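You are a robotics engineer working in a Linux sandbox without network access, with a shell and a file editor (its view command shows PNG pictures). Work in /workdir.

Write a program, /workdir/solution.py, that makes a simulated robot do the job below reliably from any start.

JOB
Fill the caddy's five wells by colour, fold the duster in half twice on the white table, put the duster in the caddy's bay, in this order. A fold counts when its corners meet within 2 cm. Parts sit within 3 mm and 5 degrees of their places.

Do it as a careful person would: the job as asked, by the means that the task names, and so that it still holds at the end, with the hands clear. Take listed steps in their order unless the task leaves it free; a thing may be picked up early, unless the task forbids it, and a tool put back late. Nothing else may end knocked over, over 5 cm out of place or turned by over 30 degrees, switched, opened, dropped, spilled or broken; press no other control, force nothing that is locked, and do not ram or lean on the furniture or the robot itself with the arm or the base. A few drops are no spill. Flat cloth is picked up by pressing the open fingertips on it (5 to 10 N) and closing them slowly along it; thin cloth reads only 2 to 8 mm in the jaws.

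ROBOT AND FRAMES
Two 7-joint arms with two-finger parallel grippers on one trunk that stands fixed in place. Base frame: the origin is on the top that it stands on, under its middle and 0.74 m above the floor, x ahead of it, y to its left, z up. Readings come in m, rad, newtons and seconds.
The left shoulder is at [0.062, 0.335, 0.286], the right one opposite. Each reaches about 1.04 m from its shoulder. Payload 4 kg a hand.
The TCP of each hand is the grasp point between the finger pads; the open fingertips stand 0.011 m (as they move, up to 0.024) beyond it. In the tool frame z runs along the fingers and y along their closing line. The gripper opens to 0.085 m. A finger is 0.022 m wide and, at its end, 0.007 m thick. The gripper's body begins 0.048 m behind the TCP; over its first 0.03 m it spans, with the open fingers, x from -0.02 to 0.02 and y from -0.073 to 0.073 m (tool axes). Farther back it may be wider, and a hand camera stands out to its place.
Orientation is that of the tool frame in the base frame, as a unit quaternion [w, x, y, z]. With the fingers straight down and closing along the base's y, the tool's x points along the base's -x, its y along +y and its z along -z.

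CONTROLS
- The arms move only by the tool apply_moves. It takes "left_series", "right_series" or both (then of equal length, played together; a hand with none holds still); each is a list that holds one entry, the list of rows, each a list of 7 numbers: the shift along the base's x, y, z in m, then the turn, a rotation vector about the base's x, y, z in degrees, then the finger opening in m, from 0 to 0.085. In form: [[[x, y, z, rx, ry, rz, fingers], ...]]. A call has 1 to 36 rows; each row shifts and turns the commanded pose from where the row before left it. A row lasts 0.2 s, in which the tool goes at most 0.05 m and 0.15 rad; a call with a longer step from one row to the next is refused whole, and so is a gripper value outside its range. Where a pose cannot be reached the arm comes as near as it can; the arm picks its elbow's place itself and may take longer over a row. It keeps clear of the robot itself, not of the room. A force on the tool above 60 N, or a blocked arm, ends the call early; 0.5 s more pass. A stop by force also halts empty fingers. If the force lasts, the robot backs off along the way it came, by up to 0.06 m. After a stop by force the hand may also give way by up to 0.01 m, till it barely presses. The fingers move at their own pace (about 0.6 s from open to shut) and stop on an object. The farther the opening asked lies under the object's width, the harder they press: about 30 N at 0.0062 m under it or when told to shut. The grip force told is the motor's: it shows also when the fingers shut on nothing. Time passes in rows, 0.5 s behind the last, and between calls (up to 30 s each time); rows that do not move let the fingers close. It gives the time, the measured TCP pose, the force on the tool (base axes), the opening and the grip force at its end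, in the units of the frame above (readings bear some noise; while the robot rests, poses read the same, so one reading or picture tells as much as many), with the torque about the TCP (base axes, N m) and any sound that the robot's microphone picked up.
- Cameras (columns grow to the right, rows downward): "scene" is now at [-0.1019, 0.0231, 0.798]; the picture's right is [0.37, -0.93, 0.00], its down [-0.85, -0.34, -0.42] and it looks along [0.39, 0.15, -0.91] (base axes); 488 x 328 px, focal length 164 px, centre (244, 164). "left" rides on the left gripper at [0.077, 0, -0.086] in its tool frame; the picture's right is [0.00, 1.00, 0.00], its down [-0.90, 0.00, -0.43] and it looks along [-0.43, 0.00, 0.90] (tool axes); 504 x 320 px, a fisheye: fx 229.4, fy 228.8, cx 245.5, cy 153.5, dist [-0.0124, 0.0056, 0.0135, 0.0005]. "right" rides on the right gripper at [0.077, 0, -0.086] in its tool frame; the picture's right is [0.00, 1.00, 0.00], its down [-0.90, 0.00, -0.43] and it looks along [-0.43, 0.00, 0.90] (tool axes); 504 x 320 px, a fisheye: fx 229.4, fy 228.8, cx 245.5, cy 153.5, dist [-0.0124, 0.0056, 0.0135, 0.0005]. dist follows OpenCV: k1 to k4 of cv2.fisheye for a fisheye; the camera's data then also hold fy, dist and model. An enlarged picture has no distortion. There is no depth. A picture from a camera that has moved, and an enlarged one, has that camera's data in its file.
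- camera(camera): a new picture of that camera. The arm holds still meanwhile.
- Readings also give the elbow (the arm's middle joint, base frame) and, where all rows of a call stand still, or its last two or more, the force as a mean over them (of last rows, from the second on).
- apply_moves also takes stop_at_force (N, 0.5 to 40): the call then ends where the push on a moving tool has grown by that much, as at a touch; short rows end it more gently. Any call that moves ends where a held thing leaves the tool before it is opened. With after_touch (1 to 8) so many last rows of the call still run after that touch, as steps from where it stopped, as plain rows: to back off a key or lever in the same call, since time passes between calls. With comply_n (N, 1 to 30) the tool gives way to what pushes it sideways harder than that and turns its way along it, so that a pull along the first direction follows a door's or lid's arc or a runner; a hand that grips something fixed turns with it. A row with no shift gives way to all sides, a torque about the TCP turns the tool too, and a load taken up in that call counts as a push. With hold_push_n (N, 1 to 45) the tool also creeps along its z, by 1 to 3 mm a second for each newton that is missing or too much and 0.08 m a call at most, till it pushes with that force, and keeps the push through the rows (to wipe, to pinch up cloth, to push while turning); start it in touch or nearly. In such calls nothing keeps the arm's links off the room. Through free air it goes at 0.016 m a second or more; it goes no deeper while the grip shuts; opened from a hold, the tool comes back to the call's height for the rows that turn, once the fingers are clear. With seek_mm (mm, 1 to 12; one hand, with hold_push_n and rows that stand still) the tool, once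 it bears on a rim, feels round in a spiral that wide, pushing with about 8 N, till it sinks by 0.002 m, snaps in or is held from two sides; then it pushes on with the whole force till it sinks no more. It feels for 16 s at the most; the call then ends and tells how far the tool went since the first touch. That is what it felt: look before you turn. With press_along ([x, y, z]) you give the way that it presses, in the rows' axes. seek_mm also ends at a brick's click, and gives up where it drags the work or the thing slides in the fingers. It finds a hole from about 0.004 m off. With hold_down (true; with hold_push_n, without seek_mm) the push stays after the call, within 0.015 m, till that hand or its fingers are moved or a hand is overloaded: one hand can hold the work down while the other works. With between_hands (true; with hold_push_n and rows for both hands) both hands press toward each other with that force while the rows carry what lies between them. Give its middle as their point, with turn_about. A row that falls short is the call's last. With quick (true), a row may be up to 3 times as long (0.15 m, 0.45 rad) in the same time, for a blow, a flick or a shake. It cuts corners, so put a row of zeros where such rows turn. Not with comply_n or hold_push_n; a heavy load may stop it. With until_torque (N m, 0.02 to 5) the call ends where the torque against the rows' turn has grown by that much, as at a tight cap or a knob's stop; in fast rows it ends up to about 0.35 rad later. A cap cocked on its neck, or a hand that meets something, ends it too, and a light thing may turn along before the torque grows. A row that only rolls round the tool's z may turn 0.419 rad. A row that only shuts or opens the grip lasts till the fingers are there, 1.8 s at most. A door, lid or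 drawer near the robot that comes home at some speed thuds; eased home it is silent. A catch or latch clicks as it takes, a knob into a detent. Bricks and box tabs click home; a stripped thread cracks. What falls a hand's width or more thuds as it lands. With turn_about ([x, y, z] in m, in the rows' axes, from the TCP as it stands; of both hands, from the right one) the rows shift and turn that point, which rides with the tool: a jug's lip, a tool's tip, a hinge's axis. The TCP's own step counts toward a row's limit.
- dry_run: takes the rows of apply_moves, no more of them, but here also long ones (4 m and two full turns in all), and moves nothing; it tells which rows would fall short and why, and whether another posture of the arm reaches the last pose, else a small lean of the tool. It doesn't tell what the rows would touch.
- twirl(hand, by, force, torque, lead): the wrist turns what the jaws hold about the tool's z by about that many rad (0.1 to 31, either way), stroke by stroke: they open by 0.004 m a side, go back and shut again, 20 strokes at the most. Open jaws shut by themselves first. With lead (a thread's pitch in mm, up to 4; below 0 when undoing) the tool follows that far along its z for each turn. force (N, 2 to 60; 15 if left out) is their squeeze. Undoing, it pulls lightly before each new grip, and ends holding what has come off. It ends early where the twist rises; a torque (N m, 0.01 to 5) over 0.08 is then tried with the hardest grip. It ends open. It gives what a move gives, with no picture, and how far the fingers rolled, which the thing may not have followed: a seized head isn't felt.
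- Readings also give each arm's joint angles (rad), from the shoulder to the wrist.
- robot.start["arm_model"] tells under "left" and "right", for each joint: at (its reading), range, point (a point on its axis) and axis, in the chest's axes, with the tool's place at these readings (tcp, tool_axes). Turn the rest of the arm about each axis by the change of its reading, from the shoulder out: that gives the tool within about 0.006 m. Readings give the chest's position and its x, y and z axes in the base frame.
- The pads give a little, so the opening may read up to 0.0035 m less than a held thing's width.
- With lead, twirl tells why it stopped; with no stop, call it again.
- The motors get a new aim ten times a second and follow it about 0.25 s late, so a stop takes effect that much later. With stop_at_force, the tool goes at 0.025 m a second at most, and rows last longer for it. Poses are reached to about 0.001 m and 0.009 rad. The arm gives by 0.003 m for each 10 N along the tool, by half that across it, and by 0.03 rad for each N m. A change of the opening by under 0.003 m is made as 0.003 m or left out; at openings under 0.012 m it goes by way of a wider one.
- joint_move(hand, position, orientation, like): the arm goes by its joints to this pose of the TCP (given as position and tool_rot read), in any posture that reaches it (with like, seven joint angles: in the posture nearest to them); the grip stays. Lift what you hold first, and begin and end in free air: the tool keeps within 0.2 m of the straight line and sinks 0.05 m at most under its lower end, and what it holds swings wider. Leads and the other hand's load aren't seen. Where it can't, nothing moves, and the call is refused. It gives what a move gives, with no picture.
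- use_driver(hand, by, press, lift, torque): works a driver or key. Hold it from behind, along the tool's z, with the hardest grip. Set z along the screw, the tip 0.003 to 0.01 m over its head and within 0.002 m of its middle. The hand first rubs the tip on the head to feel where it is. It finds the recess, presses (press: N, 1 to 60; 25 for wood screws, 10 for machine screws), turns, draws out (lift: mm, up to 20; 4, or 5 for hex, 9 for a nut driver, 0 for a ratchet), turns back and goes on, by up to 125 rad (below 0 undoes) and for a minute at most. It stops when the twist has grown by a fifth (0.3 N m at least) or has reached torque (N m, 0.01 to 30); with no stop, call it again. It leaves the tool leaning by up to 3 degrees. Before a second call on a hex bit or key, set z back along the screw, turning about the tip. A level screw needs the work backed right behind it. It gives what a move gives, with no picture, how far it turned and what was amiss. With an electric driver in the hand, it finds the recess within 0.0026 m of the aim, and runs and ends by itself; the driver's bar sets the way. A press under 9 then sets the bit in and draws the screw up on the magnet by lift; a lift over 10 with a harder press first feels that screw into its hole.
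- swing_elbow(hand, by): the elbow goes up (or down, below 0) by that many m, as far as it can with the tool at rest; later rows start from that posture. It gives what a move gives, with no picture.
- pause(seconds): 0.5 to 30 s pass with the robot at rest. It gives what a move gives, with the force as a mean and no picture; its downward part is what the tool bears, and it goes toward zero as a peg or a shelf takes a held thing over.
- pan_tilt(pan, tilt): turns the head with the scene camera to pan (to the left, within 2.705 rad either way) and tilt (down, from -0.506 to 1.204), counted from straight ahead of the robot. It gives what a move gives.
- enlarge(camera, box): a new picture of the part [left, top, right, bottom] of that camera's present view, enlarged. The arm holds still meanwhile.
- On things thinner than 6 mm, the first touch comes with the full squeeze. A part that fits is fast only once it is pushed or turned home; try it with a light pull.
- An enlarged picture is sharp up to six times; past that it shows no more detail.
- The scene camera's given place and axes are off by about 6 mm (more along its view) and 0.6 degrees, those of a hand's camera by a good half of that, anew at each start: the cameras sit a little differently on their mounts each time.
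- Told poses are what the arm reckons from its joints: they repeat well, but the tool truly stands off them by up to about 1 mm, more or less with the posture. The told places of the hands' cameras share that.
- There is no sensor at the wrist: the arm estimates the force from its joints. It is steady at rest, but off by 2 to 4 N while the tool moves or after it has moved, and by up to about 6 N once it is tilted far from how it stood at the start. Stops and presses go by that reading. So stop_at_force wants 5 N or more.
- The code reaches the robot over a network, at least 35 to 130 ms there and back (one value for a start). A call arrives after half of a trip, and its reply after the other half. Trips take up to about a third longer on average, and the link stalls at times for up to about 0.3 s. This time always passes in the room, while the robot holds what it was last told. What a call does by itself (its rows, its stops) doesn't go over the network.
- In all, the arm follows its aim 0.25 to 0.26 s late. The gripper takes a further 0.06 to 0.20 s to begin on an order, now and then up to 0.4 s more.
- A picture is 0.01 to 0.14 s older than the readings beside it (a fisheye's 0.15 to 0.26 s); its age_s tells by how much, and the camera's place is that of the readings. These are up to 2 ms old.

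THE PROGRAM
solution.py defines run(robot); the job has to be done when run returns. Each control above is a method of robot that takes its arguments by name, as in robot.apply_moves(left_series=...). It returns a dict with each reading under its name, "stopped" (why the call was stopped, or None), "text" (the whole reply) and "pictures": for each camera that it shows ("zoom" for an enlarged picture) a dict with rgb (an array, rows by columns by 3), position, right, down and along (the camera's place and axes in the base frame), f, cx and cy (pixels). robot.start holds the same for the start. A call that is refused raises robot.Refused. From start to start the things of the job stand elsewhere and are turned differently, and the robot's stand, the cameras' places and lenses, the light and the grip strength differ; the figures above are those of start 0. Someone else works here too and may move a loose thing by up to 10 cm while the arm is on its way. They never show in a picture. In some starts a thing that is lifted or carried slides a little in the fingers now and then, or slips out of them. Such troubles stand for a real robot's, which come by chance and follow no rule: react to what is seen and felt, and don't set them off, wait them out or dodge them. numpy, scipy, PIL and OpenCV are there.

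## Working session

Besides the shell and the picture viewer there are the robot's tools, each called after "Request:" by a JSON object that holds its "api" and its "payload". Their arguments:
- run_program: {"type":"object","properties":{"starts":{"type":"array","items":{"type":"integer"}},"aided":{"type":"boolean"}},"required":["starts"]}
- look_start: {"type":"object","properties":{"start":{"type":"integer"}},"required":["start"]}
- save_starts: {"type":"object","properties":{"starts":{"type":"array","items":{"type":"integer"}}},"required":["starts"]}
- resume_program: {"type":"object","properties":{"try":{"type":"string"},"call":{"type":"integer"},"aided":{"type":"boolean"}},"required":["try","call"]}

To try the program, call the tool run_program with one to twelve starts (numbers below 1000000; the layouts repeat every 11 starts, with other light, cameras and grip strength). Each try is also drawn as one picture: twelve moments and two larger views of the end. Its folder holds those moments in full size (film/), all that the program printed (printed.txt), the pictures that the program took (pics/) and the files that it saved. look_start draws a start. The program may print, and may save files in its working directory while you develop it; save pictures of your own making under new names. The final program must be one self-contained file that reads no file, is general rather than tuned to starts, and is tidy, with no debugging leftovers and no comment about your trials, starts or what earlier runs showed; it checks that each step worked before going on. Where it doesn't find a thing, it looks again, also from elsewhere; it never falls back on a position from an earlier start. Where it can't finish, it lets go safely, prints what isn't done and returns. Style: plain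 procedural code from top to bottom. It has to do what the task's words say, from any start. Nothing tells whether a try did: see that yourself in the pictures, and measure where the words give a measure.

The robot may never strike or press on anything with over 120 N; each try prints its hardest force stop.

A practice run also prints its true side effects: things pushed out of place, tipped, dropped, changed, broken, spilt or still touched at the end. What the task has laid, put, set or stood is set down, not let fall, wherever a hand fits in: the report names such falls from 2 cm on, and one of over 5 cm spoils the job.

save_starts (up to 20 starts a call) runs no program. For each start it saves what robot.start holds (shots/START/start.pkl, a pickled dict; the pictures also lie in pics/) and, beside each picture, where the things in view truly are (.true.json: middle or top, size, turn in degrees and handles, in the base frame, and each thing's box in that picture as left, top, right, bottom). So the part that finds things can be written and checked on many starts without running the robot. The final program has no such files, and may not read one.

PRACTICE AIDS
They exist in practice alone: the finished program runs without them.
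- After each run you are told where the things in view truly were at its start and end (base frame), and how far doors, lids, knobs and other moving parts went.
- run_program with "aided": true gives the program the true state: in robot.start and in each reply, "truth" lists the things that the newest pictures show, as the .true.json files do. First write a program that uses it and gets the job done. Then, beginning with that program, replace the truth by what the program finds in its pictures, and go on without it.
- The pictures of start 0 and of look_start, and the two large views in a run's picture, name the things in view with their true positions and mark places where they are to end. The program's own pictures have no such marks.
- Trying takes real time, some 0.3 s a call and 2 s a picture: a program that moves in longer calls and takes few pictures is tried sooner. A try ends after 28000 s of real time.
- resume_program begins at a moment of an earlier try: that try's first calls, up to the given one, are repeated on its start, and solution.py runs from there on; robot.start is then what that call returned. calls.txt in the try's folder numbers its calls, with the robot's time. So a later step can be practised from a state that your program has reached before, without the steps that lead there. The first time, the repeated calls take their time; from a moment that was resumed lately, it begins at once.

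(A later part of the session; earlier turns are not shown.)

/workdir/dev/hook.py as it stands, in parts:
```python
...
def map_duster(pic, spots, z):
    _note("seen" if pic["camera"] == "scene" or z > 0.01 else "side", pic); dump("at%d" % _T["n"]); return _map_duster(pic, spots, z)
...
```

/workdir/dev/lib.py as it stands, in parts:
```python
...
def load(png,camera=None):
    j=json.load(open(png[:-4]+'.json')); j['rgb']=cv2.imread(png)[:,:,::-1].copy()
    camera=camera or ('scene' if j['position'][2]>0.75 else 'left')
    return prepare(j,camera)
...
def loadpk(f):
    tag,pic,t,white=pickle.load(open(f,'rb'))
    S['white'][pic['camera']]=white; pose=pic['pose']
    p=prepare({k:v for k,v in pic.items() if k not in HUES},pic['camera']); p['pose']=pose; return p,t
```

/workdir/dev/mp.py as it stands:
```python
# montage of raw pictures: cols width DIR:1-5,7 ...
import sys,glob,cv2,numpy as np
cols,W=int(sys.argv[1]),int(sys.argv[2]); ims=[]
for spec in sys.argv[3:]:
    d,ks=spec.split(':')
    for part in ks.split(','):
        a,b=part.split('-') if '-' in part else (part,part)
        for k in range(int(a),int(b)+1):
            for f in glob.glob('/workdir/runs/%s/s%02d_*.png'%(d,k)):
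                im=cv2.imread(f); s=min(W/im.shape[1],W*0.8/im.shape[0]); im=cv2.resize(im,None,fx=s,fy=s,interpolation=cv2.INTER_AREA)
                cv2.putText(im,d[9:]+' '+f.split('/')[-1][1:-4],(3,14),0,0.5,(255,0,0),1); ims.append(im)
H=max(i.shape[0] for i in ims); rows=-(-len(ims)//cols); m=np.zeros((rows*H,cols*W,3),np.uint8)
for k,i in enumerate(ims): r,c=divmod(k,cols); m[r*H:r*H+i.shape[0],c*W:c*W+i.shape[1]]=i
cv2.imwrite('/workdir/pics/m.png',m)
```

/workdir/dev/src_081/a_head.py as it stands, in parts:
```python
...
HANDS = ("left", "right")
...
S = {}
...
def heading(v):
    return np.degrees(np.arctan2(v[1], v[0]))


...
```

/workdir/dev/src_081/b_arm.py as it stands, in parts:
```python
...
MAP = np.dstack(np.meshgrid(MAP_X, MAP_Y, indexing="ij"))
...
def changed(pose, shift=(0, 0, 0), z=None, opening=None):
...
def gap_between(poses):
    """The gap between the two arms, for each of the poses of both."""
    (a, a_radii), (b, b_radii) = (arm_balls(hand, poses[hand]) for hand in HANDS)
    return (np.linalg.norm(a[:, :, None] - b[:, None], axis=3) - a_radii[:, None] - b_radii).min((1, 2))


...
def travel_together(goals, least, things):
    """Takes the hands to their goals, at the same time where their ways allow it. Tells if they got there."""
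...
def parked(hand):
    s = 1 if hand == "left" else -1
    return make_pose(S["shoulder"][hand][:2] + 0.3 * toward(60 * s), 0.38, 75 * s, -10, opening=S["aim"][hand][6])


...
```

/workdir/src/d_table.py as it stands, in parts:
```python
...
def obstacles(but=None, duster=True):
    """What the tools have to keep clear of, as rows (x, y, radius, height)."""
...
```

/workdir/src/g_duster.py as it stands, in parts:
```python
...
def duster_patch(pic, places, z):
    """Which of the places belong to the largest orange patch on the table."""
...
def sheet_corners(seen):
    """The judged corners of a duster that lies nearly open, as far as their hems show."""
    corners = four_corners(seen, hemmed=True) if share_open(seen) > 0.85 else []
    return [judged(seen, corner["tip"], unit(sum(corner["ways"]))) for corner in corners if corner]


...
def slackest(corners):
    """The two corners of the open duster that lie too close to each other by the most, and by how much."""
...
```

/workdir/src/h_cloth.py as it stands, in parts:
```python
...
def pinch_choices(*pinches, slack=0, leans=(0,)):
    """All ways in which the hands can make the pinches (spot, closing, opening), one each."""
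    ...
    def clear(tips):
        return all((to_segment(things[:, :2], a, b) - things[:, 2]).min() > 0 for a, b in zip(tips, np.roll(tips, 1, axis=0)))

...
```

```bash
cd /workdir && cp -r src dev/src_083 && cat dev/seq.py && python3 dev/seq.py 083 | cut -c1-900
```

```text
import sys,re,glob,os
dirs=[]
for a in sys.argv[1:]: dirs+=sorted([os.path.basename(d) for d in glob.glob('/workdir/runs/'+a+'*')],key=lambda d:(d[:3],int(d.split('start')[1])))
for d in dirs:
    out=[]
    for l in open(f'/workdir/runs/{d}/log.txt'):
        m=re.search(r'TRUE (\d+) seen .*\]\] ([\d.None]+) dist (.*)',l)
        if m:
            out.append(f"| {m[1]}:{m[2]}"); last=l
        elif 'variants' in l: out.append(l.split()[1]+' V'+''.join(l.split()[-2:]))
        elif '] round' in l:
            f=l.split('round ')[1][0]; s=''.join(w[0] for w in re.findall(r"'(\w+)'",l)).upper()
            out.append((f'N{f}' if f!='0' else '')+s)
            if f!='0' or len(s)==4:
                c=eval(re.search(r'(\[\[.*\]\])',last)[1]); ds=eval(last.split('dist ')[1]); out.append('z'+'.'.join(str(q[2]) for q in c)+('' if f=='0' else ' d%d,%d'%tuple(ds[:2]) if f=='1' else ' d%d'%ds[-1]))
        elif 'in bay' in l: out.append('INBAY d%d'%eval(last.split('dist ')[1])[-1])
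        elif '] sites' in l:
            ss=re.findall(r"\], -?\d+, '?(\w+)'?, (\w+), -?\d+\)",l); sp=re.search(r'\)\] (\S+)',l)[1]
            out.append('+'.join(('c' if c=='True' else 'h')+(a if a!='None' else '') for a,c in ss)+('' if sp=='None' else '/%d'%(float(sp)*1000))+('^' if 'OVER' in l else ''))
        elif '] iron' in l: out.append('iron')
        elif '] uncurl' in l: out.append('unc%d'%l.count('array'))
        elif '] stretch' in l: out.append('str%d'%(float(l.split()[3])*1000))
        elif '] lack' in l: out.append('L%d'%(float(l.split()[3])*1000))
        elif '] fold ' in l: out.append('FOLD'+l.split()[-1])
        elif '] unwind' in l: out.append('UW')
        elif '] slide' in l: out.append('SLIDE')
        elif 'clamp' in l: out.append('cl'+l.split()[3][3:])
        elif 'raised' in l: out.append('BAY')
        elif 'STOP' in l: out.append('STOP('+('drop' if 'left the tool' in l else 'force' if 'force' in l else '?')+')')
        elif 'pinched' in l:
            w=[float(x) for x in re.findall(r', ([\d.]+)\)',l)]
            out.append('P'+','.join('%d'%round(x*1e4) for x in w))
        elif 'laid False' in l: out.append('LAIDX')
        elif 'hard to park' in l: out.append('PARK')
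        elif 'END' in l: out.append(l.split()[1]+' wall %d cpu %d'%(float(l.split()[4]),float(l.split()[6])))
    print(d,' '.join(o for o in out if o)); print()
083_start40 STOP(drop) STOP(drop) STOP(drop) STOP(drop) UW STOP(drop) STOP(drop) 651s] V00 | 1:0.21 ce P32 | 2:0.35 h0+h0/190^ P43,41 | 3:0.46 hr+cr/120^ P41,36 | 4:0.31 c P24 | 5:0.54 cC+cC/228^ P28,28 | 6:0.98 RFFH z1.1.2.3 cC+cC/228 P20,36 UW | 7:0.94 HFFF z1.1.1.12 cC+cC/228^ P24,32 | 8:0.97 RFFF z1.1.4.1 iron iron | 9:0.97 RFFF z1.1.4.1 iron STOP(drop) iron STOP(drop) | 10:0.99 RFFF z1.1.5.2 unc1 P15 PARK | 11:0.99 FFFF z1.1.4.1 L6 str9 UW | 12:0.99 FFFF z1.1.4.1 L6 cC+cC/228^ P32,24 UW | 13:0.98 FFFF z1.1.5.1 L16 str19 | 14:0.99 FFFF z1.1.5.1 L11 str14 | 15:0.98 FFFF z1.1.5.1 L18 str21 | 16:0.99 FFFF z1.1.5.1 L5 FOLD1 P24,69 | 17:0.5 N1 z2.1.6.6 d7,9 SLIDE | 18:0.5 N1 z-5.1.6.2 d6,9 SLIDE | 19:0.5 N1 z-7.1.6.1 d6,10 FOLD2 | 22:0.51 | 23:0.28 | 24:0.25 N2 z8.1.6.6 d10 SLIDE | 25:0.26 N2 z5.-6.2.3 d12 FOLD3 | 28:0.27 | 30:0.27 INBAY d11 UW 1562s] wall 1947 cpu 82

083_start41 PARK 262s] V10 | 1:0.21 ce P32 | 2:0.4 ce P36 | 3:0.47 hr+cr/150^ P32,44 | 4:0.49 c P21 | 5:0.36 hr+cr/120 | 6:0.36 cr+hr/120 P21,67 UW | 7:0.74 c45+h0/120 P23,27 | 8:0.76 cC+cC/228 P21,23 PARK | 9:0.98 FFFR z2.1.1.10 iron iron | 10:0.98 FFFR z2.1.1.10 iron iron | 11:0.98 FFFR z2.1.1.10 unc1 P23 | 12:0.98 FFFR z2.1.1.10 cC+cC/228^ P23,23 PARK | 13:0.96 FFFF z2.1.1.10 L17 str20 | 14:0.96 FFFF z2.1.1.10 L17 str20 | 15:0.96 FFFF z2.1.1.10 L17 str20 | 16:0.96 FFFF z2.1.1.10 L17 str20 | 17:0.96 FFFF z2.1.1.10 L17 str20 | 18:0.96 FFFF z2.1.1.10 L17 str20 | 19:0.96 FFFF z2.1.1.10 L17 str20 | 20:0.96 FFFF z2.1.1.10 L17 str20 | 21:0.96 FFFF z2.1.1.10 L17 cC+cC/228 P44,27 PARK | 22:0.97 FFFF z5.1.4.9 L12 str15 | 23:0.97 FFFF z5.1.5.9 L11 str14 |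 24:0.97 FFFF z6.1.5.9 L9 str12 | 25:0.98 FFFF z6.1.4.9 L8 str11 | 26:0.98 FFFF z6.1.4.9 L8 str11 | 27:0.98 FFFF z6.1.4.9 L7 str10 | 28:0.98 11

083_start42 233s] V01 | 1:0.22 ce P44 | 2:0.35 ce P65 | 3:0.38 h0+h0/166^ P44,41 | 4:0.47 cC+cC/228 P32,48 LAIDX LAIDX LAIDX LAIDX | 5:0.38 cC+cC/228 P12,24 P0 P12 | 6:0.39 hr+cr/150^ P36,32 UW | 7:0.47 c P20 STOP(drop) LAIDX UW | 8:0.38 ce P20 | 9:0.44 hr+cr/150 P32,20 | 10:0.73 cr+hr/150 P24,27 UW | 11:0.77 c45+h0/152^ P15,27 | 12:0.33 ce P32 | 13:0.45 cr+hr/150^ P41,44 | 14:0.43 cr+hr/120^ P68,36 | 15:0.39 c P12 P15 STOP(drop) LAIDX | 16:0.26 ce P36 | 17:0.27 1135s] wall 1954 cpu 125

083_start43 240s] V11 | 1:0.21 c P59 | 2:0.36 c P26 | 3:0.68 c45+h45/118 P26,20 | 4:0.56 h0+c45/188^ P23,26 UW | 5:0.93 FFR cC+cC/228 P23,23 PARK | 6:0.99 FRFR z2.1.1.22 iron iron | 7:0.98 FFFF z1.1.1.15 L11 str14 | 8:0.98 FFFF z1.2.1.15 L9 str12 | 9:0.98 FFFF z1.2.1.15 L9 str12 | 10:0.98 FFFF z1.2.1.15 L9 str12 | 11:0.98 FFFF z1.2.1.15 L9 str12 | 12:0.98 FFFF z1.2.1.15 L9 str12 | 13:0.98 FFFF z1.2.1.15 L9 str12 | 14:0.98 FFFF z1.2.1.15 L9 cC+cC/228^ | 15:0.98 FFFF z1.2.1.15 L8 str11 | 16:0.98 FFFF z1.2.1.15 L9 str12 | 17:0.98 FFFF z1.2.1.15 L9 str12 | 18:0.98 FFFF z1.2.1.15 L9 str12 | 19:0.98 FFFF z1.2.1.15 L9 str12 | 20:0.98 FFFF z1.2.1.15 L9 str12 | 21:0.98 FFFF z1.2.1.15 L9 str12 | 22:0.98 FFFF z1.2.1.15 L9 str12 | 23:0.98 FFFF z1.2.1.15 L9 cC+cC/228^ P23,23 UW | 24:0.94 RHFF z1.2.12.1 c45+c20/218 P23,26 LAIDX PARK | 25:0.98 RFFF z2.3.1.3 iron iron UW | 26:0.98 FRFF z2.3.1.3 iron iro

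083_start44 233s] V00 | 1:0.18 ce P24 | 2:0.41 hr+cr/120 P79,44 UW | 3:0.46 cr+hr/150^ P24,73 | 4:0.59 cC+cC/228^ P53,40 UW | 5:0.96 RFFH z5.2.1.10 cC+cC/228^ P24,33 UW | 6:0.94 RFFR z4.1.1.5 iron iron | 7:1.0 FFFF z4.1.1.5 L6 str9 | 8:0.96 RFFF z4.1.1.5 unc1 P24 | 9:0.99 FFFF z4.1.1.7 L2 FOLD1 P24,24 | 10:0.53 N1 z9.3.1.1 d4,10 SLIDE | 11:0.49 N1 z1.3.1.-12 d4,16 FOLD2 | 14:0.5 | 15:0.28 | 16:0.26 N2 z4.3.1.15 d20 SLIDE | 17:0.26 N2 z-2.-10.-11.11 d24 FOLD3 | 20:0.26 | 22:0.27 INBAY d21 UW 811s] wall 1166 cpu 37

083_start45 STOP(drop) 299s] V10 | 1:0.2 ce P23 | 2:0.46 c45+h0/126^ P11,23 P19 LAIDX | 3:0.6 c45+h0/174^ P27,57 | 4:0.94 FFF cC+cC/228^ P0,19 P19 LAIDX UW | 5:0.98 RFFF z6.1.1.1 iron iron | 6:0.97 FFFF z6.1.1.1 L20 str23 | 7:0.99 FFFF z6.4.1.1 L10 str13 | 8:1.0 FFFF z7.5.1.1 L8 str11 | 9:1.0 FFFF z4.5.1.1 L4 FOLD1 P23,23 | 10:0.51 N1 z1.1.3.1 d6,7 SLIDE | 11:0.51 N1 z1.-4.-1.1 d7,7 FOLD2 | 14:0.5 | 15:0.29 | 16:0.26 N2 z1.7.5.2 d13 SLIDE | 17:0.27 N2 z-11.4.0.-10 d16 FOLD3 | 20:0.26 | 22:0.26 INBAY d24 839s] wall 1097 cpu 32

083_start46 273s] V01 | 1:0.21 c P88 | 2:0.33 c P32 | 3:0.49 hr+cr/150^ P56,96 | 4:0.5 hr+cr/150 | 5:0.5 hr+cr/120 | 6:0.5 cr+hr/150 P20,84 UW | 7:0.41 c45+h0/192 P24,32 PARK PARK STOP(force) STOP(?) UW | 8:0.89 FF cC+cC/228^ STOP(?) PARK STOP(?) STOP(?) UW | 9:0.89 FF c20+c45/208^ STOP(force) PARK STOP(?) STOP(?) UW | 10:0.89 FF c45+c20/208^ PARK | 11:0.89 FF c45+h0/194 | 12:0.89 FF c20+h0/176 P20,28 | 13:0.92 FFF cC+cC/228^ P8,24 P24 PARK | 14:0.97 FFFF z10.6.3.4 L14 str17 | 15:0.98 FFFF z10.7.3.3 L14 str17 | 16:0.98 FFFF z10.7.3.3 L14 str17 | 17:0.98 FFFF z10.7.3.3 L14 str17 | 18:0.98 FFFF z10.7.3.3 L14 str17 | 19:0.98 FFFF z10.7.3.3 L14 str17 | 20:0.98 FFFF z10.7.3.3 L14 str17 | 21:0.98 FFFF z10.7.3.3 L14 str17 | 22:0.98 FFFF z10.7.3.3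 L14 cC+cC/228^ P64,24 | 23:0.96 HFFF z9.6.1.3 cC+cC/228 | 24:0.96 HFFF z9.6.1.3 c45+c20/212 P24,24 PARK | 25:0.92 FFFR z6.2.1.3 iron iron | 26:0.97 FF

083_start47 246s] V11 | 1:0.2 ce P75 | 2:0.47 ce P23 | 3:0.51 ce P40 | 4:0.51 ce P23 | 5:0.61 cC+cC/228^ P29,8 P29 | 6:0.97 FFFF z7.4.1.31 L23 str26 | 7:1.0 FFFF z7.3.1.31 L9 str12 | 8:0.99 FRFF z7.1.1.12 unc1 P20 | 9:0.98 FHFF z7.1.1.15 cC+cC/228^ P0,29 P20 | 10:0.96 RFRF z10.1.1.14 iron iron | 11:0.86 FFRF z9.1.1.14 iron iron | 12:0.93 FFRF z9.1.1.19 unc1 P23 | 13:0.94 FFFF z9.1.1.11 L32 str35 | 14:0.97 FFFF z8.1.1.11 L12 str15 | 15:0.98 FFFF z8.1.1.11 L10 str13 | 16:0.98 FFFF z8.1.1.11 L4 FOLD1 P56,23 | 17:0.52 N1 z1.1.2.13 d5,12 SLIDE | 18:0.49 N1 z1.-6.-4.13 d6,12 FOLD2 | 21:0.5 | 22:0.3 | 23:0.26 N2 z1.13.13.13 d14 SLIDE | 24:0.27 N2 z-15.7.6.3 d23 FOLD3 | 27:0.26 | 29:0.26 INBAY d17 UW 1048s] wall 1371 cpu 38

083_start48 STOP(drop) 253s] V00 | 1:0.24 c P39 LAIDX | 2:0.48 cC+cC/228^ P36,39 | 3:0.51 c45+h0/174 P25,31 | 4:0.82 HF c45+h0/186^ P31,59 UW | 5:0.98 FFFF z1.1.4.1 L11 str14 | 6:1.0 FFFF z1.1.3.1 L3 FOLD1 P53,59 | 7:0.53 N1 z1.2.2.1 d7,9 SLIDE | 8:0.51 N1 z1.0.-1.1 d7,8 FOLD2 | 11:0.52 | 12:0.3 | 13:0.27 c P39 LAIDX | 14:0.41 hr+cr/150 P76,28 UW | 15:0.52 h45+c45/124 P39,28 UW | 16:0.61 cC+cC/228 P31,28 | 17:0.97 FHFF z1.1.1.3 cC+cC/228^ P28,31 UW | 18:0.91 FRF c45+h0/204 P28,28 UW | 19:0.89 FHFF z1.1.1.1 c45+c45/226^ P8,31 P28 UW | 20:0.92 FFF cC+cC/228^ P36,17 STOP(drop) LAIDX | 21:0.47 c P31 | 22:0.42 1185s] wall 1661 cpu 108

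083_start49 STOP(?) 240s] V10 | 1:0.22 ce P28 | 2:0.42 ce P36 | 3:0.44 h20+c0/116 P20,39 | 4:0.45 hr+cr/150^ P36,28 | 5:0.4 h0+c20/140 P25,28 UW | 6:0.75 h0+c45/184^ P31,25 | 7:0.79 cC+cC/228^ P25,31 UW | 8:0.92 FFFF z6.1.1.1 L23 str26 UW | 9:0.95 FFFF z6.2.1.1 L22 str25 | 10:0.98 FFFF z6.2.2.2 L14 str17 | 11:0.99 FFFF z6.2.2.2 L13 str16 | 12:1.0 FFFF z6.2.2.2 L6 str9 | 13:1.0 FFFF z6.2.3.2 L5 FOLD1 P25,25 | 14:0.51 N1 z7.6.1.1 d9,9 SLIDE | 15:0.5 N1 z1.6.1.-9 d9,14 FOLD2 | 18:0.51 | 19:0.3 | 20:0.26 N2 z4.2.1.12 d15 SLIDE | 21:0.27 N2 z-2.-4.-6.8 d16 FOLD3 | 24:0.26 | 26:0.26 INBAY d14 UW 977s] wall 1399 cpu 47

083_start50 242s] V01 | 1:0.21 ce P28 | 2:0.32 ce P71 | 3:0.37 c P32 | 4:0.59 c45+h0/176 P20,24 | 5:0.75 cr+hr/150^ P80,76 | 6:0.88 RFR h0+c45/196 P48,24 UW | 7:0.75 cr+hr/150 P69,28 | 8:0.85 RFR c45+h0/124 P24,28 | 9:0.74 ce P20 | 10:0.41 cr+hr/150 P36,60 | 11:0.66 c45+c20/220^ P32,56 UW | 12:0.95 FFRF z3.1.10.1 iron iron | 13:0.93 FFFF z2.1.5.1 L28 str31 | 14:0.97 FFFF z3.1.5.1 L18 str21 | 15:0.98 FFFF z8.1.6.1 L10 str13 | 16:0.99 FFFF z9.1.5.1 L6 str9 | 17:0.99 FFFF z9.1.5.1 L5 FOLD1 P32,28 | 18:0.52 N1 z1.5.6.3 d5,5 SLIDE | 19:0.5 N1 z-15.4.6.-9 d6,6 FOLD2 | 22:0.51 | 23:0.3 | 24:0.26 1162s] wall 1665 cpu 99

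083_start52 275s] V00 | 1:0.21 ce P29 | 2:0.48 hr+cr/150^ | 3:0.48 cr+hr/150^ | 4:0.48 hr+cr/120^ P50,25 UW | 5:0.67 h0+c45/120 P25,14 LAIDX PARK | 6:0.72 cC+cC/228 | 7:0.72 c20+c45/224 P25,25 PARK PARK | 8:0.86 RR cC+cC/228^ P36,29 LAIDX | 9:0.98 FFFF z11.8.1.1 L10 str13 | 10:0.98 FFFF z11.8.1.1 L10 str13 | 11:0.98 FFFF z11.8.1.1 L11 str14 | 12:0.98 FFFF z11.8.1.1 L10 str13 | 13:0.98 FFFF z11.8.1.1 L10 str13 | 14:0.98 FFFF z11.8.1.1 L10 str13 | 15:0.98 FFFF z11.8.1.1 L10 str13 | 16:0.98 FFFF z11.8.1.1 L10 str13 | 17:0.98 FFFF z11.8.1.1 L10 cC+cC/228^ P25,25 PARK | 18:0.98 FFFF z11.8.1.1 L7 str10 | 19:0.99 FFFF z11.8.2.1 L3 FOLD1 P25,29 | 20:0.49 N1 z1.14.3.1 d2,15 SLIDE | 21:0.5 N1 z1.15.-8.-16 d8,15 FOLD2 | 24:0.5 | 25:0.31 | 26:0.27 N2 z1.8.5.5 d27 SLIDE | 27:0.27 N2 z-1.5.0.0 d28 SLIDE | 28:0.26 N2 z-8.-1.-8.-7 d29 FOLD3 | 31:0.26 | 36:0.23 INBAY d26 1133s] wall 1413 cpu 75
```

```bash
cd /workdir && grep -v "TRUE\|landmark\|survey" runs/083_start43/log.txt | awk -F'[][ ]' '$2>=330' | sed -n 1,400p | grep -n -A14 -m2 "stretch" | cut -c1-260 | tail -32; echo ------; grep -v "landmark\|survey" runs/083_start46/log.txt | grep -B3 -A6 "STOP" | cut -c1-330 | head -70
```

```text
8:[358 592s] stretch 0.0141 [array([ 0.2433, -0.174 ]), array([ 0.541 , -0.1867])]
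9-[361 599s] unmoved 0 21477
10-[375 622s] round 0 1.0311 ['flat', 'flat', 'flat', 'flat']
11-[375 622s] lack 0.0091 [0.3102 0.3104 0.2999 0.3114]
12:[375 622s] stretch 0.0121 [array([0.5537, 0.1247]), array([0.254 , 0.1373])]
13-[385 636s] round 0 1.0311 ['flat', 'flat', 'flat', 'flat']
14-[385 636s] lack 0.0091 [0.3102 0.3104 0.2999 0.3114]
15-[385 636s] stretch 0.0121 [array([0.5537, 0.1247]), array([0.254 , 0.1373])]
16-[395 651s] round 0 1.0311 ['flat', 'flat', 'flat', 'flat']
17-[395 651s] lack 0.0091 [0.3102 0.3104 0.2999 0.3114]
18-[395 651s] stretch 0.0121 [array([0.5537, 0.1247]), array([0.254 , 0.1373])]
19-[405 665s] round 0 1.0312 ['flat', 'flat', 'flat', 'flat']
20-[405 665s] lack 0.0091 [0.3102 0.3104 0.2999 0.3114]
21-[405 665s] stretch 0.0121 [array([0.5537, 0.1247]), array([0.254 , 0.1373])]
22-[415 680s] round 0 1.0311 ['flat', 'flat', 'flat', 'flat']
23-[415 680s] lack 0.009 [0.3102 0.3097 0.3    0.3114]
24-[415 680s] stretch 0.012 [array([0.5537, 0.124 ]), array([0.254 , 0.1373])]
25-[425 695s] round 0 1.0311 ['flat', 'flat', 'flat', 'flat']
26-[425 695s] lack 0.009 [0.3102 0.3097 0.3    0.3114]
------
[353 611s] hard to park left [   0.4999    0.0543    0.155  -105.2747   -0.1126   -0.2301    0.07  ]
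[355 619s] hard to park right [  0.3803   0.2559   0.1135  29.6676  -0.0543 -10.1028   0.03  ]
[356 620s] NOTE ['right hand out of reach, approached as far as the arm can: row 3 (row 3: joint 4 at its end (1 is at the shoulder); short by 0.006 m and 0.0 rad)']
[357 623s] STOP joint_move stopped (right hand): the force on the tool passed its limit at 60 N (the readings are from after the stop); the commanded pose is now the measured on
[358 625s] STOP joint_move stopped (right hand): the arm was blocked; the commanded pose is now the measured one
[358 625s] unwind right [0.543, 0.883, -0.161, 0.6, -0.187, 1.953, -0.305] True [0.522, 0.866, -0.154, 0.616, -0.183, 1.944, -0.302]
[360 625s] TRUE 8 seen [[398, 305, 10], [228, 135, 1], [279, -100, 10], [556, 37, 3]] 0.89 dist [241, 241, 309, 311, 342, 422]
[360 625s] round 0 0.8867 ['flat', 'flat']
[360 625s] plan 0.3029 -26.8997 [ 0. -1.] [0.38  0.152] {'left': array([-107.6303,    0.    ,    0.    ]), 'right': array([162.3697,   0.    ,   0.    ])}
[360 625s] sites [([0.287, -0.07], 75, 'C', True, -3), ([0.52, 0.049], 165, 'C', True, -3)] 0.228 0 (0,) OVER
[364 631s] STOP apply_moves stopped in row 2 (right hand): the arm was blocked; the commanded pose is now the measured one
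[364 631s] hard to park right [ 0.4711  0.0316  0.3079 24.2568 19.8008 12.7469  0.03  ]
[365 632s] NOTE ['right hand out of reach, approached as far as the arm can: row 1 (row 1: joint 6 at its end (1 is at the shoulder); short by 0.003 m and 0.0 rad)']
[366 634s] STOP joint_move stopped (right hand): the arm was blocked (forearm on something outside); the commanded pose is now the measured one
[367 635s] STOP joint_move stopped (right hand): the arm was blocked; the commanded pose is now the measured one
[367 635s] unwind right [0.401, 0.846, -0.382, 0.541, -0.021, 2.019, -0.391] True [0.38, 0.827, -0.38, 0.567, -0.023, 2.004, -0.387]
[369 635s] TRUE 9 seen [[398, 305, 10], [228, 135, 1], [279, -100, 10], [556, 37, 3]] 0.89 dist [241, 241, 309, 311, 342, 422]
[369 635s] round 0 0.8867 ['flat', 'flat']
[369 635s] plan 0.2988 -27.7172 [ 0. -1.] [0.38  0.152] {'left': array([-107.2828,    0.    ,    0.    ]), 'right': array([137.7172,   0.    ,   0.    ])}
[369 635s] sites [([0.301, -0.064], 47, 20, True, 1), ([0.519, 0.051], -197, 45, True, -1)] 0.2088 0 (0,) OVER
[370 635s] DRY left hand would fall short: row 24, 25 (row 24: the arm would meet the other arm; short by 0.022 m and 0.052 rad; no clear posture reaches the last pose from here; it does with the tool turned by [-0.
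[371 635s] DRY left hand would fall short: row 25, 26 (row 25: the arm would meet the other arm; short by 0.012 m and 0.07 rad; no clear posture reaches the last pose from here; it does with the tool turned by [-0.0
[372 635s] DRY left hand would fall short: row 29, 30 (row 29: the arm would meet the other arm; short by 0.024 m and 0.017 rad; no clear posture reaches the last pose from here; it does with the tool turned by [-0.
[376 641s] STOP apply_moves stopped in row 2 (right hand): the force on the tool passed its limit at 60 N (the readings are from after the stop); the commanded pose is now the me
[376 641s] hard to park right [ 0.4849 -0.0106  0.3621 20.7055 19.0912 12.1445  0.03  ]
[377 642s] NOTE ['right hand out of reach, approached as far as the arm can: row 1 (row 1: joint 6 at its end (1 is at the shoulder); short by 0.038 m and 0.0 rad)']
[378 644s] STOP joint_move stopped (right hand): the arm was blocked (forearm on something outside); the commanded pose is now the measured one
[379 645s] STOP joint_move stopped (right hand): the arm was blocked; the commanded pose is now the measured one
[379 645s] unwind right [0.396, 0.845, -0.391, 0.494, -0.017, 2.087, -0.391] True [0.367, 0.82, -0.389, 0.531, -0.017, 2.065, -0.389]
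[381 645s] TRUE 10 seen [[398, 305, 10], [228, 135, 1], [279, -100, 10], [556, 37, 3]] 0.89 dist [241, 241, 309, 311, 342, 422]
[381 645s] round 0 0.8868 ['flat', 'flat']
[381 645s] plan 0.3032 -27.337 [ 0. -1.] [0.38  0.152] {'left': array([-82.663,   0.   ,   0.   ]), 'right': array([162.337,   0.   ,   0.   ])}
[381 645s] sites [([0.289, -0.07], 69, 45, True, 3), ([0.508, 0.043], -174, 20, True, 2)] 0.2088 0 (0,) OVER
[382 645s] DRY left hand would fall short: row 22 (row 22: the arm would meet the other arm; short by 0.034 m and 0.087 rad; no clear posture reaches the last pose from here; it does with the tool turned by [0.017, 
```

```bash
cd /workdir && grep -h "\] side\|\] edges" runs/083_start*/log.txt | cut -c1-200; grep -A1 "\] side" runs/083_start*/log.txt | grep mount | cut -c1-200
```

```text
[51 64s] side [ 0.3525 -0.496 ] [ 0.3525 -0.501 ]
[53 67s] edges [(array([ 0.441, -0.   ]), 180), (array([ 0.22 , -0.501]), 90)]
[52 62s] side [0.4313 0.443 ] [0.4313 0.451 ]
[54 65s] edges [(array([0.38 , 0.451]), -90)]
[52 59s] side [ 0.3775 -0.403 ] [ 0.3775 -0.399 ]
[54 61s] edges [(array([ 0.491, -0.   ]), 180), (array([ 0.27 , -0.399]), 90)]
[51 58s] side [0.4275 0.454 ] [0.4275 0.453 ]
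[53 60s] edges [(array([0.3875, 0.453 ]), -90)]
[51 64s] side [ 0.3388 -0.503 ] [ 0.3388 -0.502 ]
[53 66s] edges [(array([ 0.439, -0.   ]), 180), (array([ 0.22 , -0.502]), 90)]
[52 59s] side [ 0.3625 -0.494 ] [ 0.3625 -0.498 ]
[54 62s] edges [(array([ 0.486, -0.   ]), 180), (array([ 0.265, -0.498]), 90)]
[63 84s] side [0.4263 0.445 ] [0.4263 0.449 ]
[65 88s] edges [(array([0.38 , 0.449]), -90)]
[53 68s] side [ 0.3463 -0.502 ] [ 0.3463 -0.5   ]
[55 71s] edges [(array([ 0.4385, -0.    ]), 180), (array([ 0.2175, -0.5   ]), 90)]
[52 58s] side [ 0.365 -0.45 ] [ 0.365 -0.45 ]
[54 60s] edges [(array([ 0.49, -0.  ]), 180), (array([ 0.27, -0.45]), 90)]
[53 65s] side [ 0.3425 -0.499 ] [ 0.3425 -0.501 ]
[55 67s] edges [(array([ 0.4385, -0.    ]), 180), (array([ 0.2175, -0.501 ]), 90)]
[51 65s] side [ 0.3413 -0.504 ] [ 0.3413 -0.501 ]
[53 67s] edges [(array([ 0.4415, -0.    ]), 180), (array([ 0.2225, -0.501 ]), 90)]
[52 68s] side [0.4163 0.451 ] [0.4163 0.45  ]
[54 71s] edges [(array([0.3875, 0.45  ]), -90)]
runs/083_start40/log.txt-[51 64s] mount [-0.0068  0.0011 -0.0082  0.0121 -0.0083  0.0101] [ 0.3525 -0.501 ]
runs/083_start41/log.txt-[52 62s] mount [0.0046 0.0035 0.0014 0.0041 0.0152 0.0142] [0.4313 0.451 ]
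runs/083_start42/log.txt-[52 59s] mount [0.0123 0.0056 0.002  0.0054 0.0071 0.0076] [ 0.3775 -0.399 ]
runs/083_start43/log.txt-[51 58s] mount [-0.0022  0.0027 -0.0074 -0.0019  0.0035  0.0131] [0.4275 0.453 ]
runs/083_start44/log.txt-[51 64s] mount [-0.0007 -0.0034  0.0058 -0.0088  0.0114 -0.0036] [ 0.3388 -0.502 ]
runs/083_start45/log.txt-[52 59s] mount [-0.0075 -0.0011 -0.0042 -0.006  -0.0085 -0.0094] [ 0.3625 -0.498 ]
runs/083_start46/log.txt-[63 84s] mount [ 0.0064 -0.0031  0.0121  0.0015  0.0127  0.0085] [0.4263 0.449 ]
runs/083_start47/log.txt-[53 68s] mount [ 0.0035  0.001   0.      0.0023  0.0094 -0.0023] [ 0.3463 -0.5   ]
runs/083_start48/log.txt-[52 58s] mount [ 0.0029 -0.0044 -0.0092 -0.0012 -0.0108 -0.0011] [ 0.365 -0.45 ]
runs/083_start49/log.txt-[53 65s] mount [-0.0042 -0.0033  0.0014 -0.0003 -0.0029  0.0038] [ 0.3425 -0.501 ]
runs/083_start50/log.txt-[51 65s] mount [ 0.0073 -0.0023 -0.0064 -0.0045  0.0017 -0.0021] [ 0.3413 -0.501 ]
runs/083_start52/log.txt-[52 68s] mount [-0.0022 -0.0049 -0.009  -0.0097  0.004  -0.0154] [0.4163 0.45  ]
```

```bash
cd /workdir && grep -h "hard to park" runs/083_start*/log.txt | cut -c1-150; cat > dev/e3.py <<'EOF'
exec(open('/workdir/dev/fake.py').read())
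def resume(f):
    S.clear(); S.update(pickle.load(open('/workdir/runs/'+f,'rb')))
def seen_of(d,k):
    pic,t=loadpk('/workdir/runs/%s/s%02d.pk'%(d,k)); return map_duster(pic,MAP[duster_patch(pic,MAP,0.002)],0.002)
EOF
cat > /tmp/t.py <<'EOF'
exec(open('/workdir/dev/e3.py').read())
for d,f,k in (('083_start43','at385',9),('083_start52',None,10),('083_start41',None,14),('083_start46',None,16)):
    resume(d+'/'+(f or 'end')+'.pkl')
    for h in HANDS: S['aim'][h]=parked(h)
    seen=seen_of(d,k); own=sheet_corners(seen); pair,lack=slackest(own)
    spots = [(corner["tip"] + 0.035 * corner["inward"], heading(corner["inward"]) + 90, 0.02) for corner in pair]
    choices = pinch_choices(*spots, slack=20)
    grips=min(choices,key=effort); print(d,grips,gap_between(grips),len(choices))
    print(travel_together({hand: changed(pose, z=0.085) for hand, pose in grips.items()}, 0.1, obstacles(duster=False)), S['aim'])
EOF
python3 /tmp/t.py
```

```text
[714 1154s] hard to park left [  0.0915  -0.2165   0.1062 -38.0287  -0.2539  -0.0336   0.045 ]
[1 2s] hard to park left [   0.5387   -0.066     0.368  -179.9995    0.2292    0.2292    0.085 ]
[402 672s] hard to park right [ 0.5306 -0.115   0.155  45.5385 -0.1604  0.6784  0.07  ]
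[492 838s] hard to park left [ 0.5146  0.1276  0.155  45.3876 -0.3708  0.5898  0.07  ]
[600 1015s] hard to park right [ 0.5284 -0.1136  0.155  45.5392 -0.0717  0.467   0.07  ]
[328 538s] hard to park left [  0.5419   0.1188   0.1542 134.9743  -0.3567  10.8286   0.07  ]
[580 981s] hard to park left [  0.5335   0.1368   0.155  -45.2832  -0.1148  -0.5729   0.07  ]
[353 611s] hard to park left [   0.4999    0.0543    0.155  -105.2747   -0.1126   -0.2301    0.07  ]
[355 619s] hard to park right [  0.3803   0.2559   0.1135  29.6676  -0.0543 -10.1028   0.03  ]
[364 631s] hard to park right [ 0.4711  0.0316  0.3079 24.2568 19.8008 12.7469  0.03  ]
[376 641s] hard to park right [ 0.4849 -0.0106  0.3621 20.7055 19.0912 12.1445  0.03  ]
[387 650s] hard to park right [ 0.4911 -0.0295  0.3663 18.3584 18.4457 11.3615  0.03  ]
[460 805s] hard to park left [ 0.5194  0.1269  0.155  44.7724 -0.1309  0.3177  0.07  ]
[611 1097s] hard to park right [   0.2763    0.3012    0.15   -119.8098   20.0586  -19.0285    0.07  ]
[306 508s] hard to park left [  0.5394   0.093    0.1543 134.9198   0.1979  10.3516   0.07  ]
[343 590s] hard to park left [   0.5177   -0.1297    0.1538 -159.9214  -10.0225    9.0964    0.07  ]
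[345 599s] hard to park right [  0.4834   0.1315   0.15   -44.7025 -19.6471  19.2039   0.07  ]
[482 854s] hard to park left [ 0.5235  0.1326  0.155  45.1807  0.2827  1.1108  0.07  ]
083_start43 {'right': array([   0.528,    0.101,    0.025, -117.724,    0.   ,    0.   ,    0.02 ]), 'left': array([  0.277,   0.111,   0.025, 112.172,   0.   ,   0.   ,   0.02 ])} [0.097] 26
False {'left': array([  0.277,   0.111,   0.085, 112.172,   0.   ,   0.   ,   0.02 ]), 'right': array([  0.21,  -0.59,   0.38, -75.  , -10.  ,   0.  ,   0.03])}
083_start52 {'left': array([  0.244,   0.113,   0.025,  68.48 , -10.   ,   0.   ,   0.02 ]), 'right': array([  0.494,   0.133,   0.025, -61.783,   0.   ,   0.   ,   0.02 ])} [0.079] 61
False {'left': array([  0.244,   0.113,   0.085,  68.48 , -10.   ,   0.   ,   0.02 ]), 'right': array([  0.21 ,  -0.59 ,   0.38 , -75.   , -10.   ,   0.   ,   0.085])}
083_start41 {'left': array([  0.261,   0.155,   0.025,  63.659, -10.   ,   0.   ,   0.02 ]), 'right': array([  0.504,   0.139,   0.025, -67.49 ,   0.   ,   0.   ,   0.02 ])} [0.09] 39
False {'left': array([  0.261,   0.155,   0.085,  63.659, -10.   ,   0.   ,   0.02 ]), 'right': array([  0.21 ,  -0.59 ,   0.38 , -75.   , -10.   ,   0.   ,   0.022])}
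083_start46 {'right': array([  0.504,   0.142,   0.025, -62.952,   0.   ,   0.   ,   0.02 ]), 'left': array([  0.257,   0.382,   0.025, -22.499,  20.   ,   0.   ,   0.02 ])} [0.15] 14
False {'left': array([  0.257,   0.382,   0.085, -22.499,  20.   ,   0.   ,   0.02 ]), 'right': array([  0.21 ,  -0.59 ,   0.38 , -75.   , -10.   ,   0.   ,   0.022])}
```

```bash
cd /workdir && python3 dev/mp.py 4 320 083_start44:9-10,16,22 083_start45:16,18,19,22 083_start52:19,20,26,36 083_start48:8,13 083_start50:24 083_start47:29; for s in 44 45 52 48 50; do echo $s; sed -n '/fold 2/,$p' runs/083_start$s/log.txt | grep "TRUE\|neat" | head -16 | cut -c1-150 | sed 's/, /,/g'; done | awk 'NR<=200' | grep -v "taken\|offered" | head -60
```

```text
44
[430 709s] TRUE 12 under [[443,-521,6],[446,-210,3],[444,-207,1],[434,-521,-5]] 0.49 dist [4,14,311,311,314,314]
[434 713s] TRUE 14 seen [[443,-524,7],[446,-212,3],[444,-209,1],[434,-525,-5]] 0.5 dist [4,15,312,313,315,316]
[436 718s] TRUE 15 seen [[440,-379,155],[446,-215,3],[444,-212,1],[434,-385,153]] 0.28 dist [4,9,224,227,227,231]
[446 734s] TRUE 16 seen [[436,-212,4],[447,-215,3],[445,-212,1],[431,-217,15]] 0.26 dist [4,9,11,13,20,20]
[446 734s] neat 2 [0.1613 0.1589 0.1555 0.1605] 0.2675
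[462 755s] TRUE 17 seen [[465,-187,-2],[472,-194,-10],[471,-190,-11],[461,-190,11]] 0.26 dist [4,11,13,14,24,24]
[467 764s] TRUE 18 under [[463,-188,18],[472,-195,18],[470,-192,17],[457,-192,22]] 0.26 dist [4,8,8,11,14,16]
[471 767s] TRUE 20 seen [[465,-188,22],[473,-196,23],[471,-192,22],[464,-190,22]] 0.26 dist [2,5,7,7,11,11]
[478 787s] TRUE 21 laid [[332,588,45],[341,583,47],[339,586,45],[331,585,44]] 0.26 dist [3,4,7,8,10,11]
[484 795s] TRUE 22 seen [[341,598,10],[352,595,9],[351,598,7],[335,591,19]] 0.27 dist [4,10,11,13,20,21]
[484 795s] neat 2 [0.1501 0.1602 0.1582 0.1547] 0.2643
45
[493 743s] TRUE 12 under [[434,-203,1],[439,-515,0],[442,-520,3],[440,-206,1]] 0.51 dist [7,7,309,312,314,317]
[497 746s] TRUE 14 seen [[435,-205,1],[438,-519,-1],[442,-524,4],[440,-208,1]] 0.5 dist [6,8,311,314,316,319]
[499 751s] TRUE 15 seen [[435,-208,1],[424,-393,149],[435,-375,157],[441,-212,1]] 0.29 dist [7,23,226,229,234,237]
[510 768s] TRUE 16 seen [[435,-208,1],[432,-211,7],[433,-200,5],[440,-210,2]] 0.26 dist [5,7,9,9,11,13]
[510 768s] neat 2 [0.1612 0.1623 0.156  0.1564] 0.2676
[525 788s] TRUE 17 seen [[514,-182,-11],[514,-184,4],[518,-174,0],[517,-186,-10]] 0.27 dist [5,11,14,14,15,16]
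[530 797s] TRUE 18 under [[515,-184,13],[498,-180,11],[517,-176,18],[518,-187,15]] 0.27 dist [5,10,11,18,21,22]
[534 801s] TRUE 20 seen [[516,-186,18],[502,-179,13],[515,-178,27],[519,-188,22]] 0.26 dist [5,12,12,16,19,21]
[541 821s] TRUE 21 laid [[388,588,38],[373,589,32],[386,595,45],[392,586,41]] 0.26 dist [5,10,12,16,19,21]
[547 829s] TRUE 22 seen [[399,600,5],[378,591,11],[395,604,9],[401,597,6]] 0.26 dist [4,7,10,21,24,24]
[547 829s] neat 2 [0.1637 0.1557 0.1538 0.16  ] 0.2573
52
[549 983s] TRUE 22 under [[446,175,1],[447,180,15],[417,474,0],[416,476,-6]] 0.5 dist [6,15,296,298,300,303]
[553 987s] TRUE 24 seen [[445,174,1],[447,180,15],[416,480,1],[413,479,-11]] 0.5 dist [12,15,302,302,307,307]
[555 992s] TRUE 25 seen [[445,173,1],[446,179,15],[437,342,145],[437,340,138]] 0.31 dist [7,15,203,209,216,222]
[566 1010s] TRUE 26 seen [[444,171,1],[447,174,8],[458,181,5],[458,194,5]] 0.27 dist [8,13,13,18,23,27]
[566 1010s] neat 2 [0.1613 0.1559 0.155  0.1617] 0.2799
[582 1033s] TRUE 27 seen [[450,461,-1],[447,465,5],[441,477,0],[428,478,0]] 0.27 dist [8,13,14,18,24,28]
[597 1051s] TRUE 28 seen [[448,463,-8],[446,469,-1],[439,480,-8],[426,482,-7]] 0.26 dist [9,13,15,19,25,29]
[602 1059s] TRUE 29 under [[448,466,1],[445,470,8],[437,482,17],[425,482,17]] 0.26 dist [9,12,17,25,25,32]
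[606 1062s] TRUE 31 seen [[447,471,2],[445,472,11],[438,482,24],[427,483,31]] 0.26 dist [9,13,18,26,29,37]
[619 1092s] TRUE 34 passed [[330,3,267],[329,-19,281],[324,-1,286],[322,9,282]] 0.11 dist [11,18,19,20,26,29]
[628 1116s] TRUE 35 laid [[2,-610,34],[10,-633,43],[-7,-625,43],[-13,-620,35]] 0.23 dist [11,18,19,20,26,28]
[634 1123s] TRUE 36 seen [[-4,-620,16],[1,-643,5],[-16,-634,7],[-20,-629,5]] 0.23 dist [7,19,21,21,25,26]
48
[380 592s] TRUE 9 under [[441,-152,1],[446,-461,2],[443,-468,4],[435,-156,1]] 0.51 dist [7,8,305,309,312,316]
[384 596s] TRUE 11 seen [[442,-155,1],[446,-466,0],[443,-474,0],[436,-159,1]] 0.52 dist [7,9,307,311,315,319]
[386 601s] TRUE 12 seen [[442,-157,1],[444,-327,143],[443,-328,152],[436,-161,1]] 0.3 dist [7,9,219,222,225,228]
[397 619s] TRUE 13 seen [[442,-155,1],[447,-182,5],[447,-173,13],[436,-159,1]] 0.27 dist [7,12,21,22,26,28]
[397 619s] neat 2 [0.1667 0.1584 0.1748 0.1576] 0.2788
[422 666s] TRUE 14 seen [[297,23,1],[322,202,1],[320,226,1],[339,-1,1]] 0.41 dist [24,48,181,204,204,228]
[451 736s] TRUE 15 seen [[182,17,6],[271,122,1],[446,-72,2],[230,-81,7]] 0.52 dist [109,138,207,216,261,279]
[483 809s] TRUE 16 seen [[195,86,3],[400,120,1],[412,-158,1],[279,-57,1]] 0.61 dist [166,167,208,214,278,327]
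[508 884s] TRUE 17 seen [[394,241,1],[436,-34,1],[176,-148,1],[101,156,3]] 0.97 dist [278,284,305,313,385,446]
[535 947s] TRUE 18 seen [[136,153,3],[418,169,1],[453,-140,1],[166,-131,1]] 0.91 dist [282,286,287,311,392,432]
[565 1022s] TRUE 19 seen [[496,139,1],[419,-123,1],[185,-155,1],[191,142,1]] 0.89 dist [236,273,297,305,350,428]
[597 1090s] TRUE 20 seen [[160,154,1],[431,167,1],[456,-143,1],[174,-140,1]] 0.92 dist [271,282,294,311,400,419]
[625 1142s] TRUE 21 seen [[246,51,1],[311,210,1],[312,16,4],[282,-147,5]] 0.47 dist [75,166,172,194,201,358]
[648 1185s] TRUE 22 seen [[235,47,1],[328,96,1],[434,37,1],[302,-234,7]] 0.42 dist [105,121,199,289,301,331]
50
[618 1137s] TRUE 20 under [[429,-518,-12],[431,-211,4],[433,-206,6],[428,-515,-6]] 0.5 dist [6,7,304,307,309,313]
[622 1141s] TRUE 22 seen [[428,-526,-10],[431,-214,4],[433,-209,5],[425,-521,-5]] 0.51 dist [5,8,307,312,312,317]
[624 1146s] TRUE 23 seen [[429,-387,145],[431,-217,4],[434,-213,6],[428,-383,143]] 0.3 dist [5,5,217,218,221,223]
[634 1162s] TRUE 24 seen [[430,-226,18],[431,-217,3],[434,-212,5],[430,-222,19]] 0.26 dist [4,6,17,18,18,20]
```

View /workdir/pics/m.png

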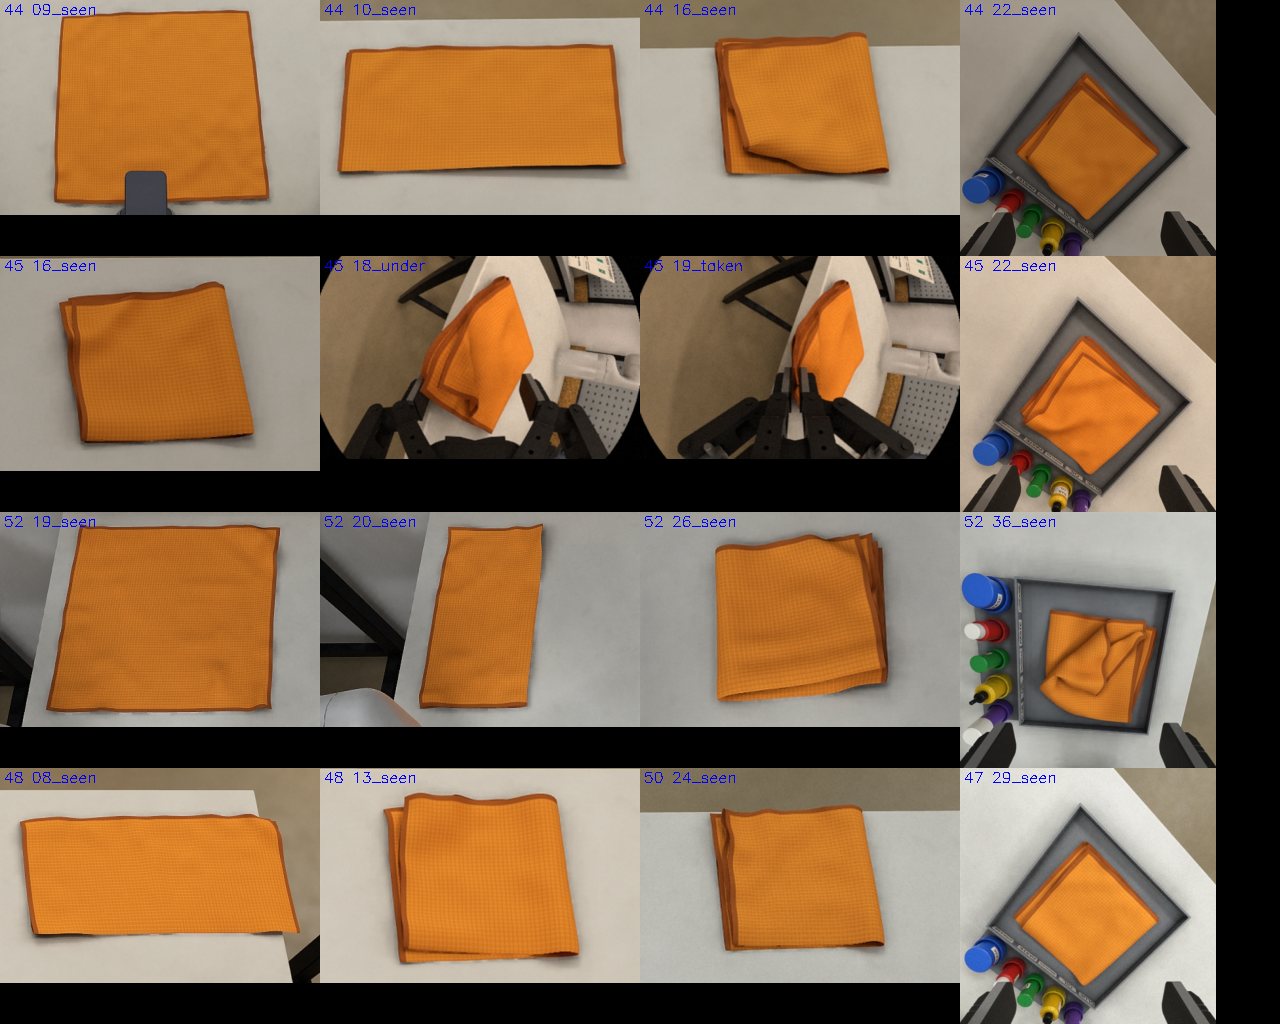

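```bash
cd /workdir && cat > dev/f2.py <<'EOF'
import re,glob,sys,numpy as np
np.set_printoptions(precision=0,suppress=True,linewidth=200)
for d in sorted(sum([glob.glob('/workdir/runs/%s*'%a) for a in sys.argv[1:]],[])):
    L=open(d+'/log.txt').read().split('\n')
    for i,l in enumerate(L):
        if '] second' not in l: continue
        m=re.search(r'second (\w+) \[(.*?)\] \[(.*?)\] (.*)',l); spot,out=(np.array(x.split(),float) for x in (m[2],m[3])); side=np.array([-out[1],out[0]])
        T=[(x.split()[4],np.array(eval(re.search(r'(\[\[.*\]\])',x)[1]))) for x in L[i:i+30] if 'TRUE' in x][:5]
        R=[np.array(eval(re.search(r'(\[\[.*\]\])',x)[1]))*1000 for x in L[i:i+30] if 'refit' in x][:2]
        if len(T)<5 or len(R)<2: print(d[-11:],'incomplete'); continue
        c=T[2][1]; o=np.argsort(c[:,:2]@out); lo,top=o[:2],o[2:]
        f=lambda c,k,w: (c[k,:2]-spot*1000)@w
        e=T[4][1]
        print(d[-11:],m[4],'w',[x.split()[-1] for x in L[i:i+9] if '] taken' in x][0],'bite',f(c,top,out),'est',np.sort((R[0]-spot*1000)@out)[2:].mean().round(),'far',f(T[3][1],lo,out),'est',np.sort((R[1]-spot*1000)@out)[:2],
          '| end lo',f(e,lo,out),'top',f(e,top,out),'short %.0f'%(f(e,top,out).mean()-f(e,lo,out).mean()),'across %.0f'%(f(e,top,side).mean()-f(e,lo,side).mean()),'z',e[top,2])
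EOF
python3 dev/f2.py 082 083
```

```text
082_start26 55 0 55 w 0.0031 bite [17. 18.] est 14.0 far [-295. -289.] est [-296. -295.] | end lo [-295. -291.] top [-297. -305.] short -8 across -3 z [10  9]
083_start40 55 0 55 w 0.0032 bite [17. 19.] est 16.0 far [-291. -288.] est [-294. -292.] | end lo [-292. -290.] top [-287. -284.] short 6 across 3 z [6 8]
083_start44 55 0 55 w 0.0033 bite [16. 17.] est 16.0 far [-296. -293.] est [-298. -296.] | end lo [-296. -293.] top [-296. -291.] short 1 across -13 z [ 4 15]
083_start45 55 0 55 w 0.003 bite [15. 20.] est 13.0 far [-296. -292.] est [-299. -297.] | end lo [-296. -294.] top [-293. -304.] short -4 across -5 z [7 5]
083_start47 55 0 55 w 0.0029 bite [16. 19.] est 16.0 far [-294. -291.] est [-296. -295.] | end lo [-294. -292.] top [-289. -287.] short 5 across -1 z [13 13]
083_start48 55 0 55 w 0.0025 bite [11. 19.] est 15.0 far [-298. -294.] est [-298. -298.] | end lo [-300. -296.] top [-273. -282.] short 21 across 8 z [ 5 13]
083_start49 55 0 55 w 0.0031 bite [14. 20.] est 14.0 far [-296. -290.] est [-298. -297.] | end lo [-296. -295.] top [-290. -302.] short -0 across 1 z [12  4]
083_start50 55 0 55 w 0.0036 bite [14. 19.] est 21.0 far [-294. -290.] est [-293. -292.] | end lo [-295. -290.] top [-285. -281.] short 9 across -3 z [19 18]
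083_start52 55 0 55 w 0.0032 bite [16. 17.] est 23.0 far [-291. -285.] est [-294. -292.] | end lo [-293. -291.] top [-272. -285.] short 14 across -14 z [5 5]
```

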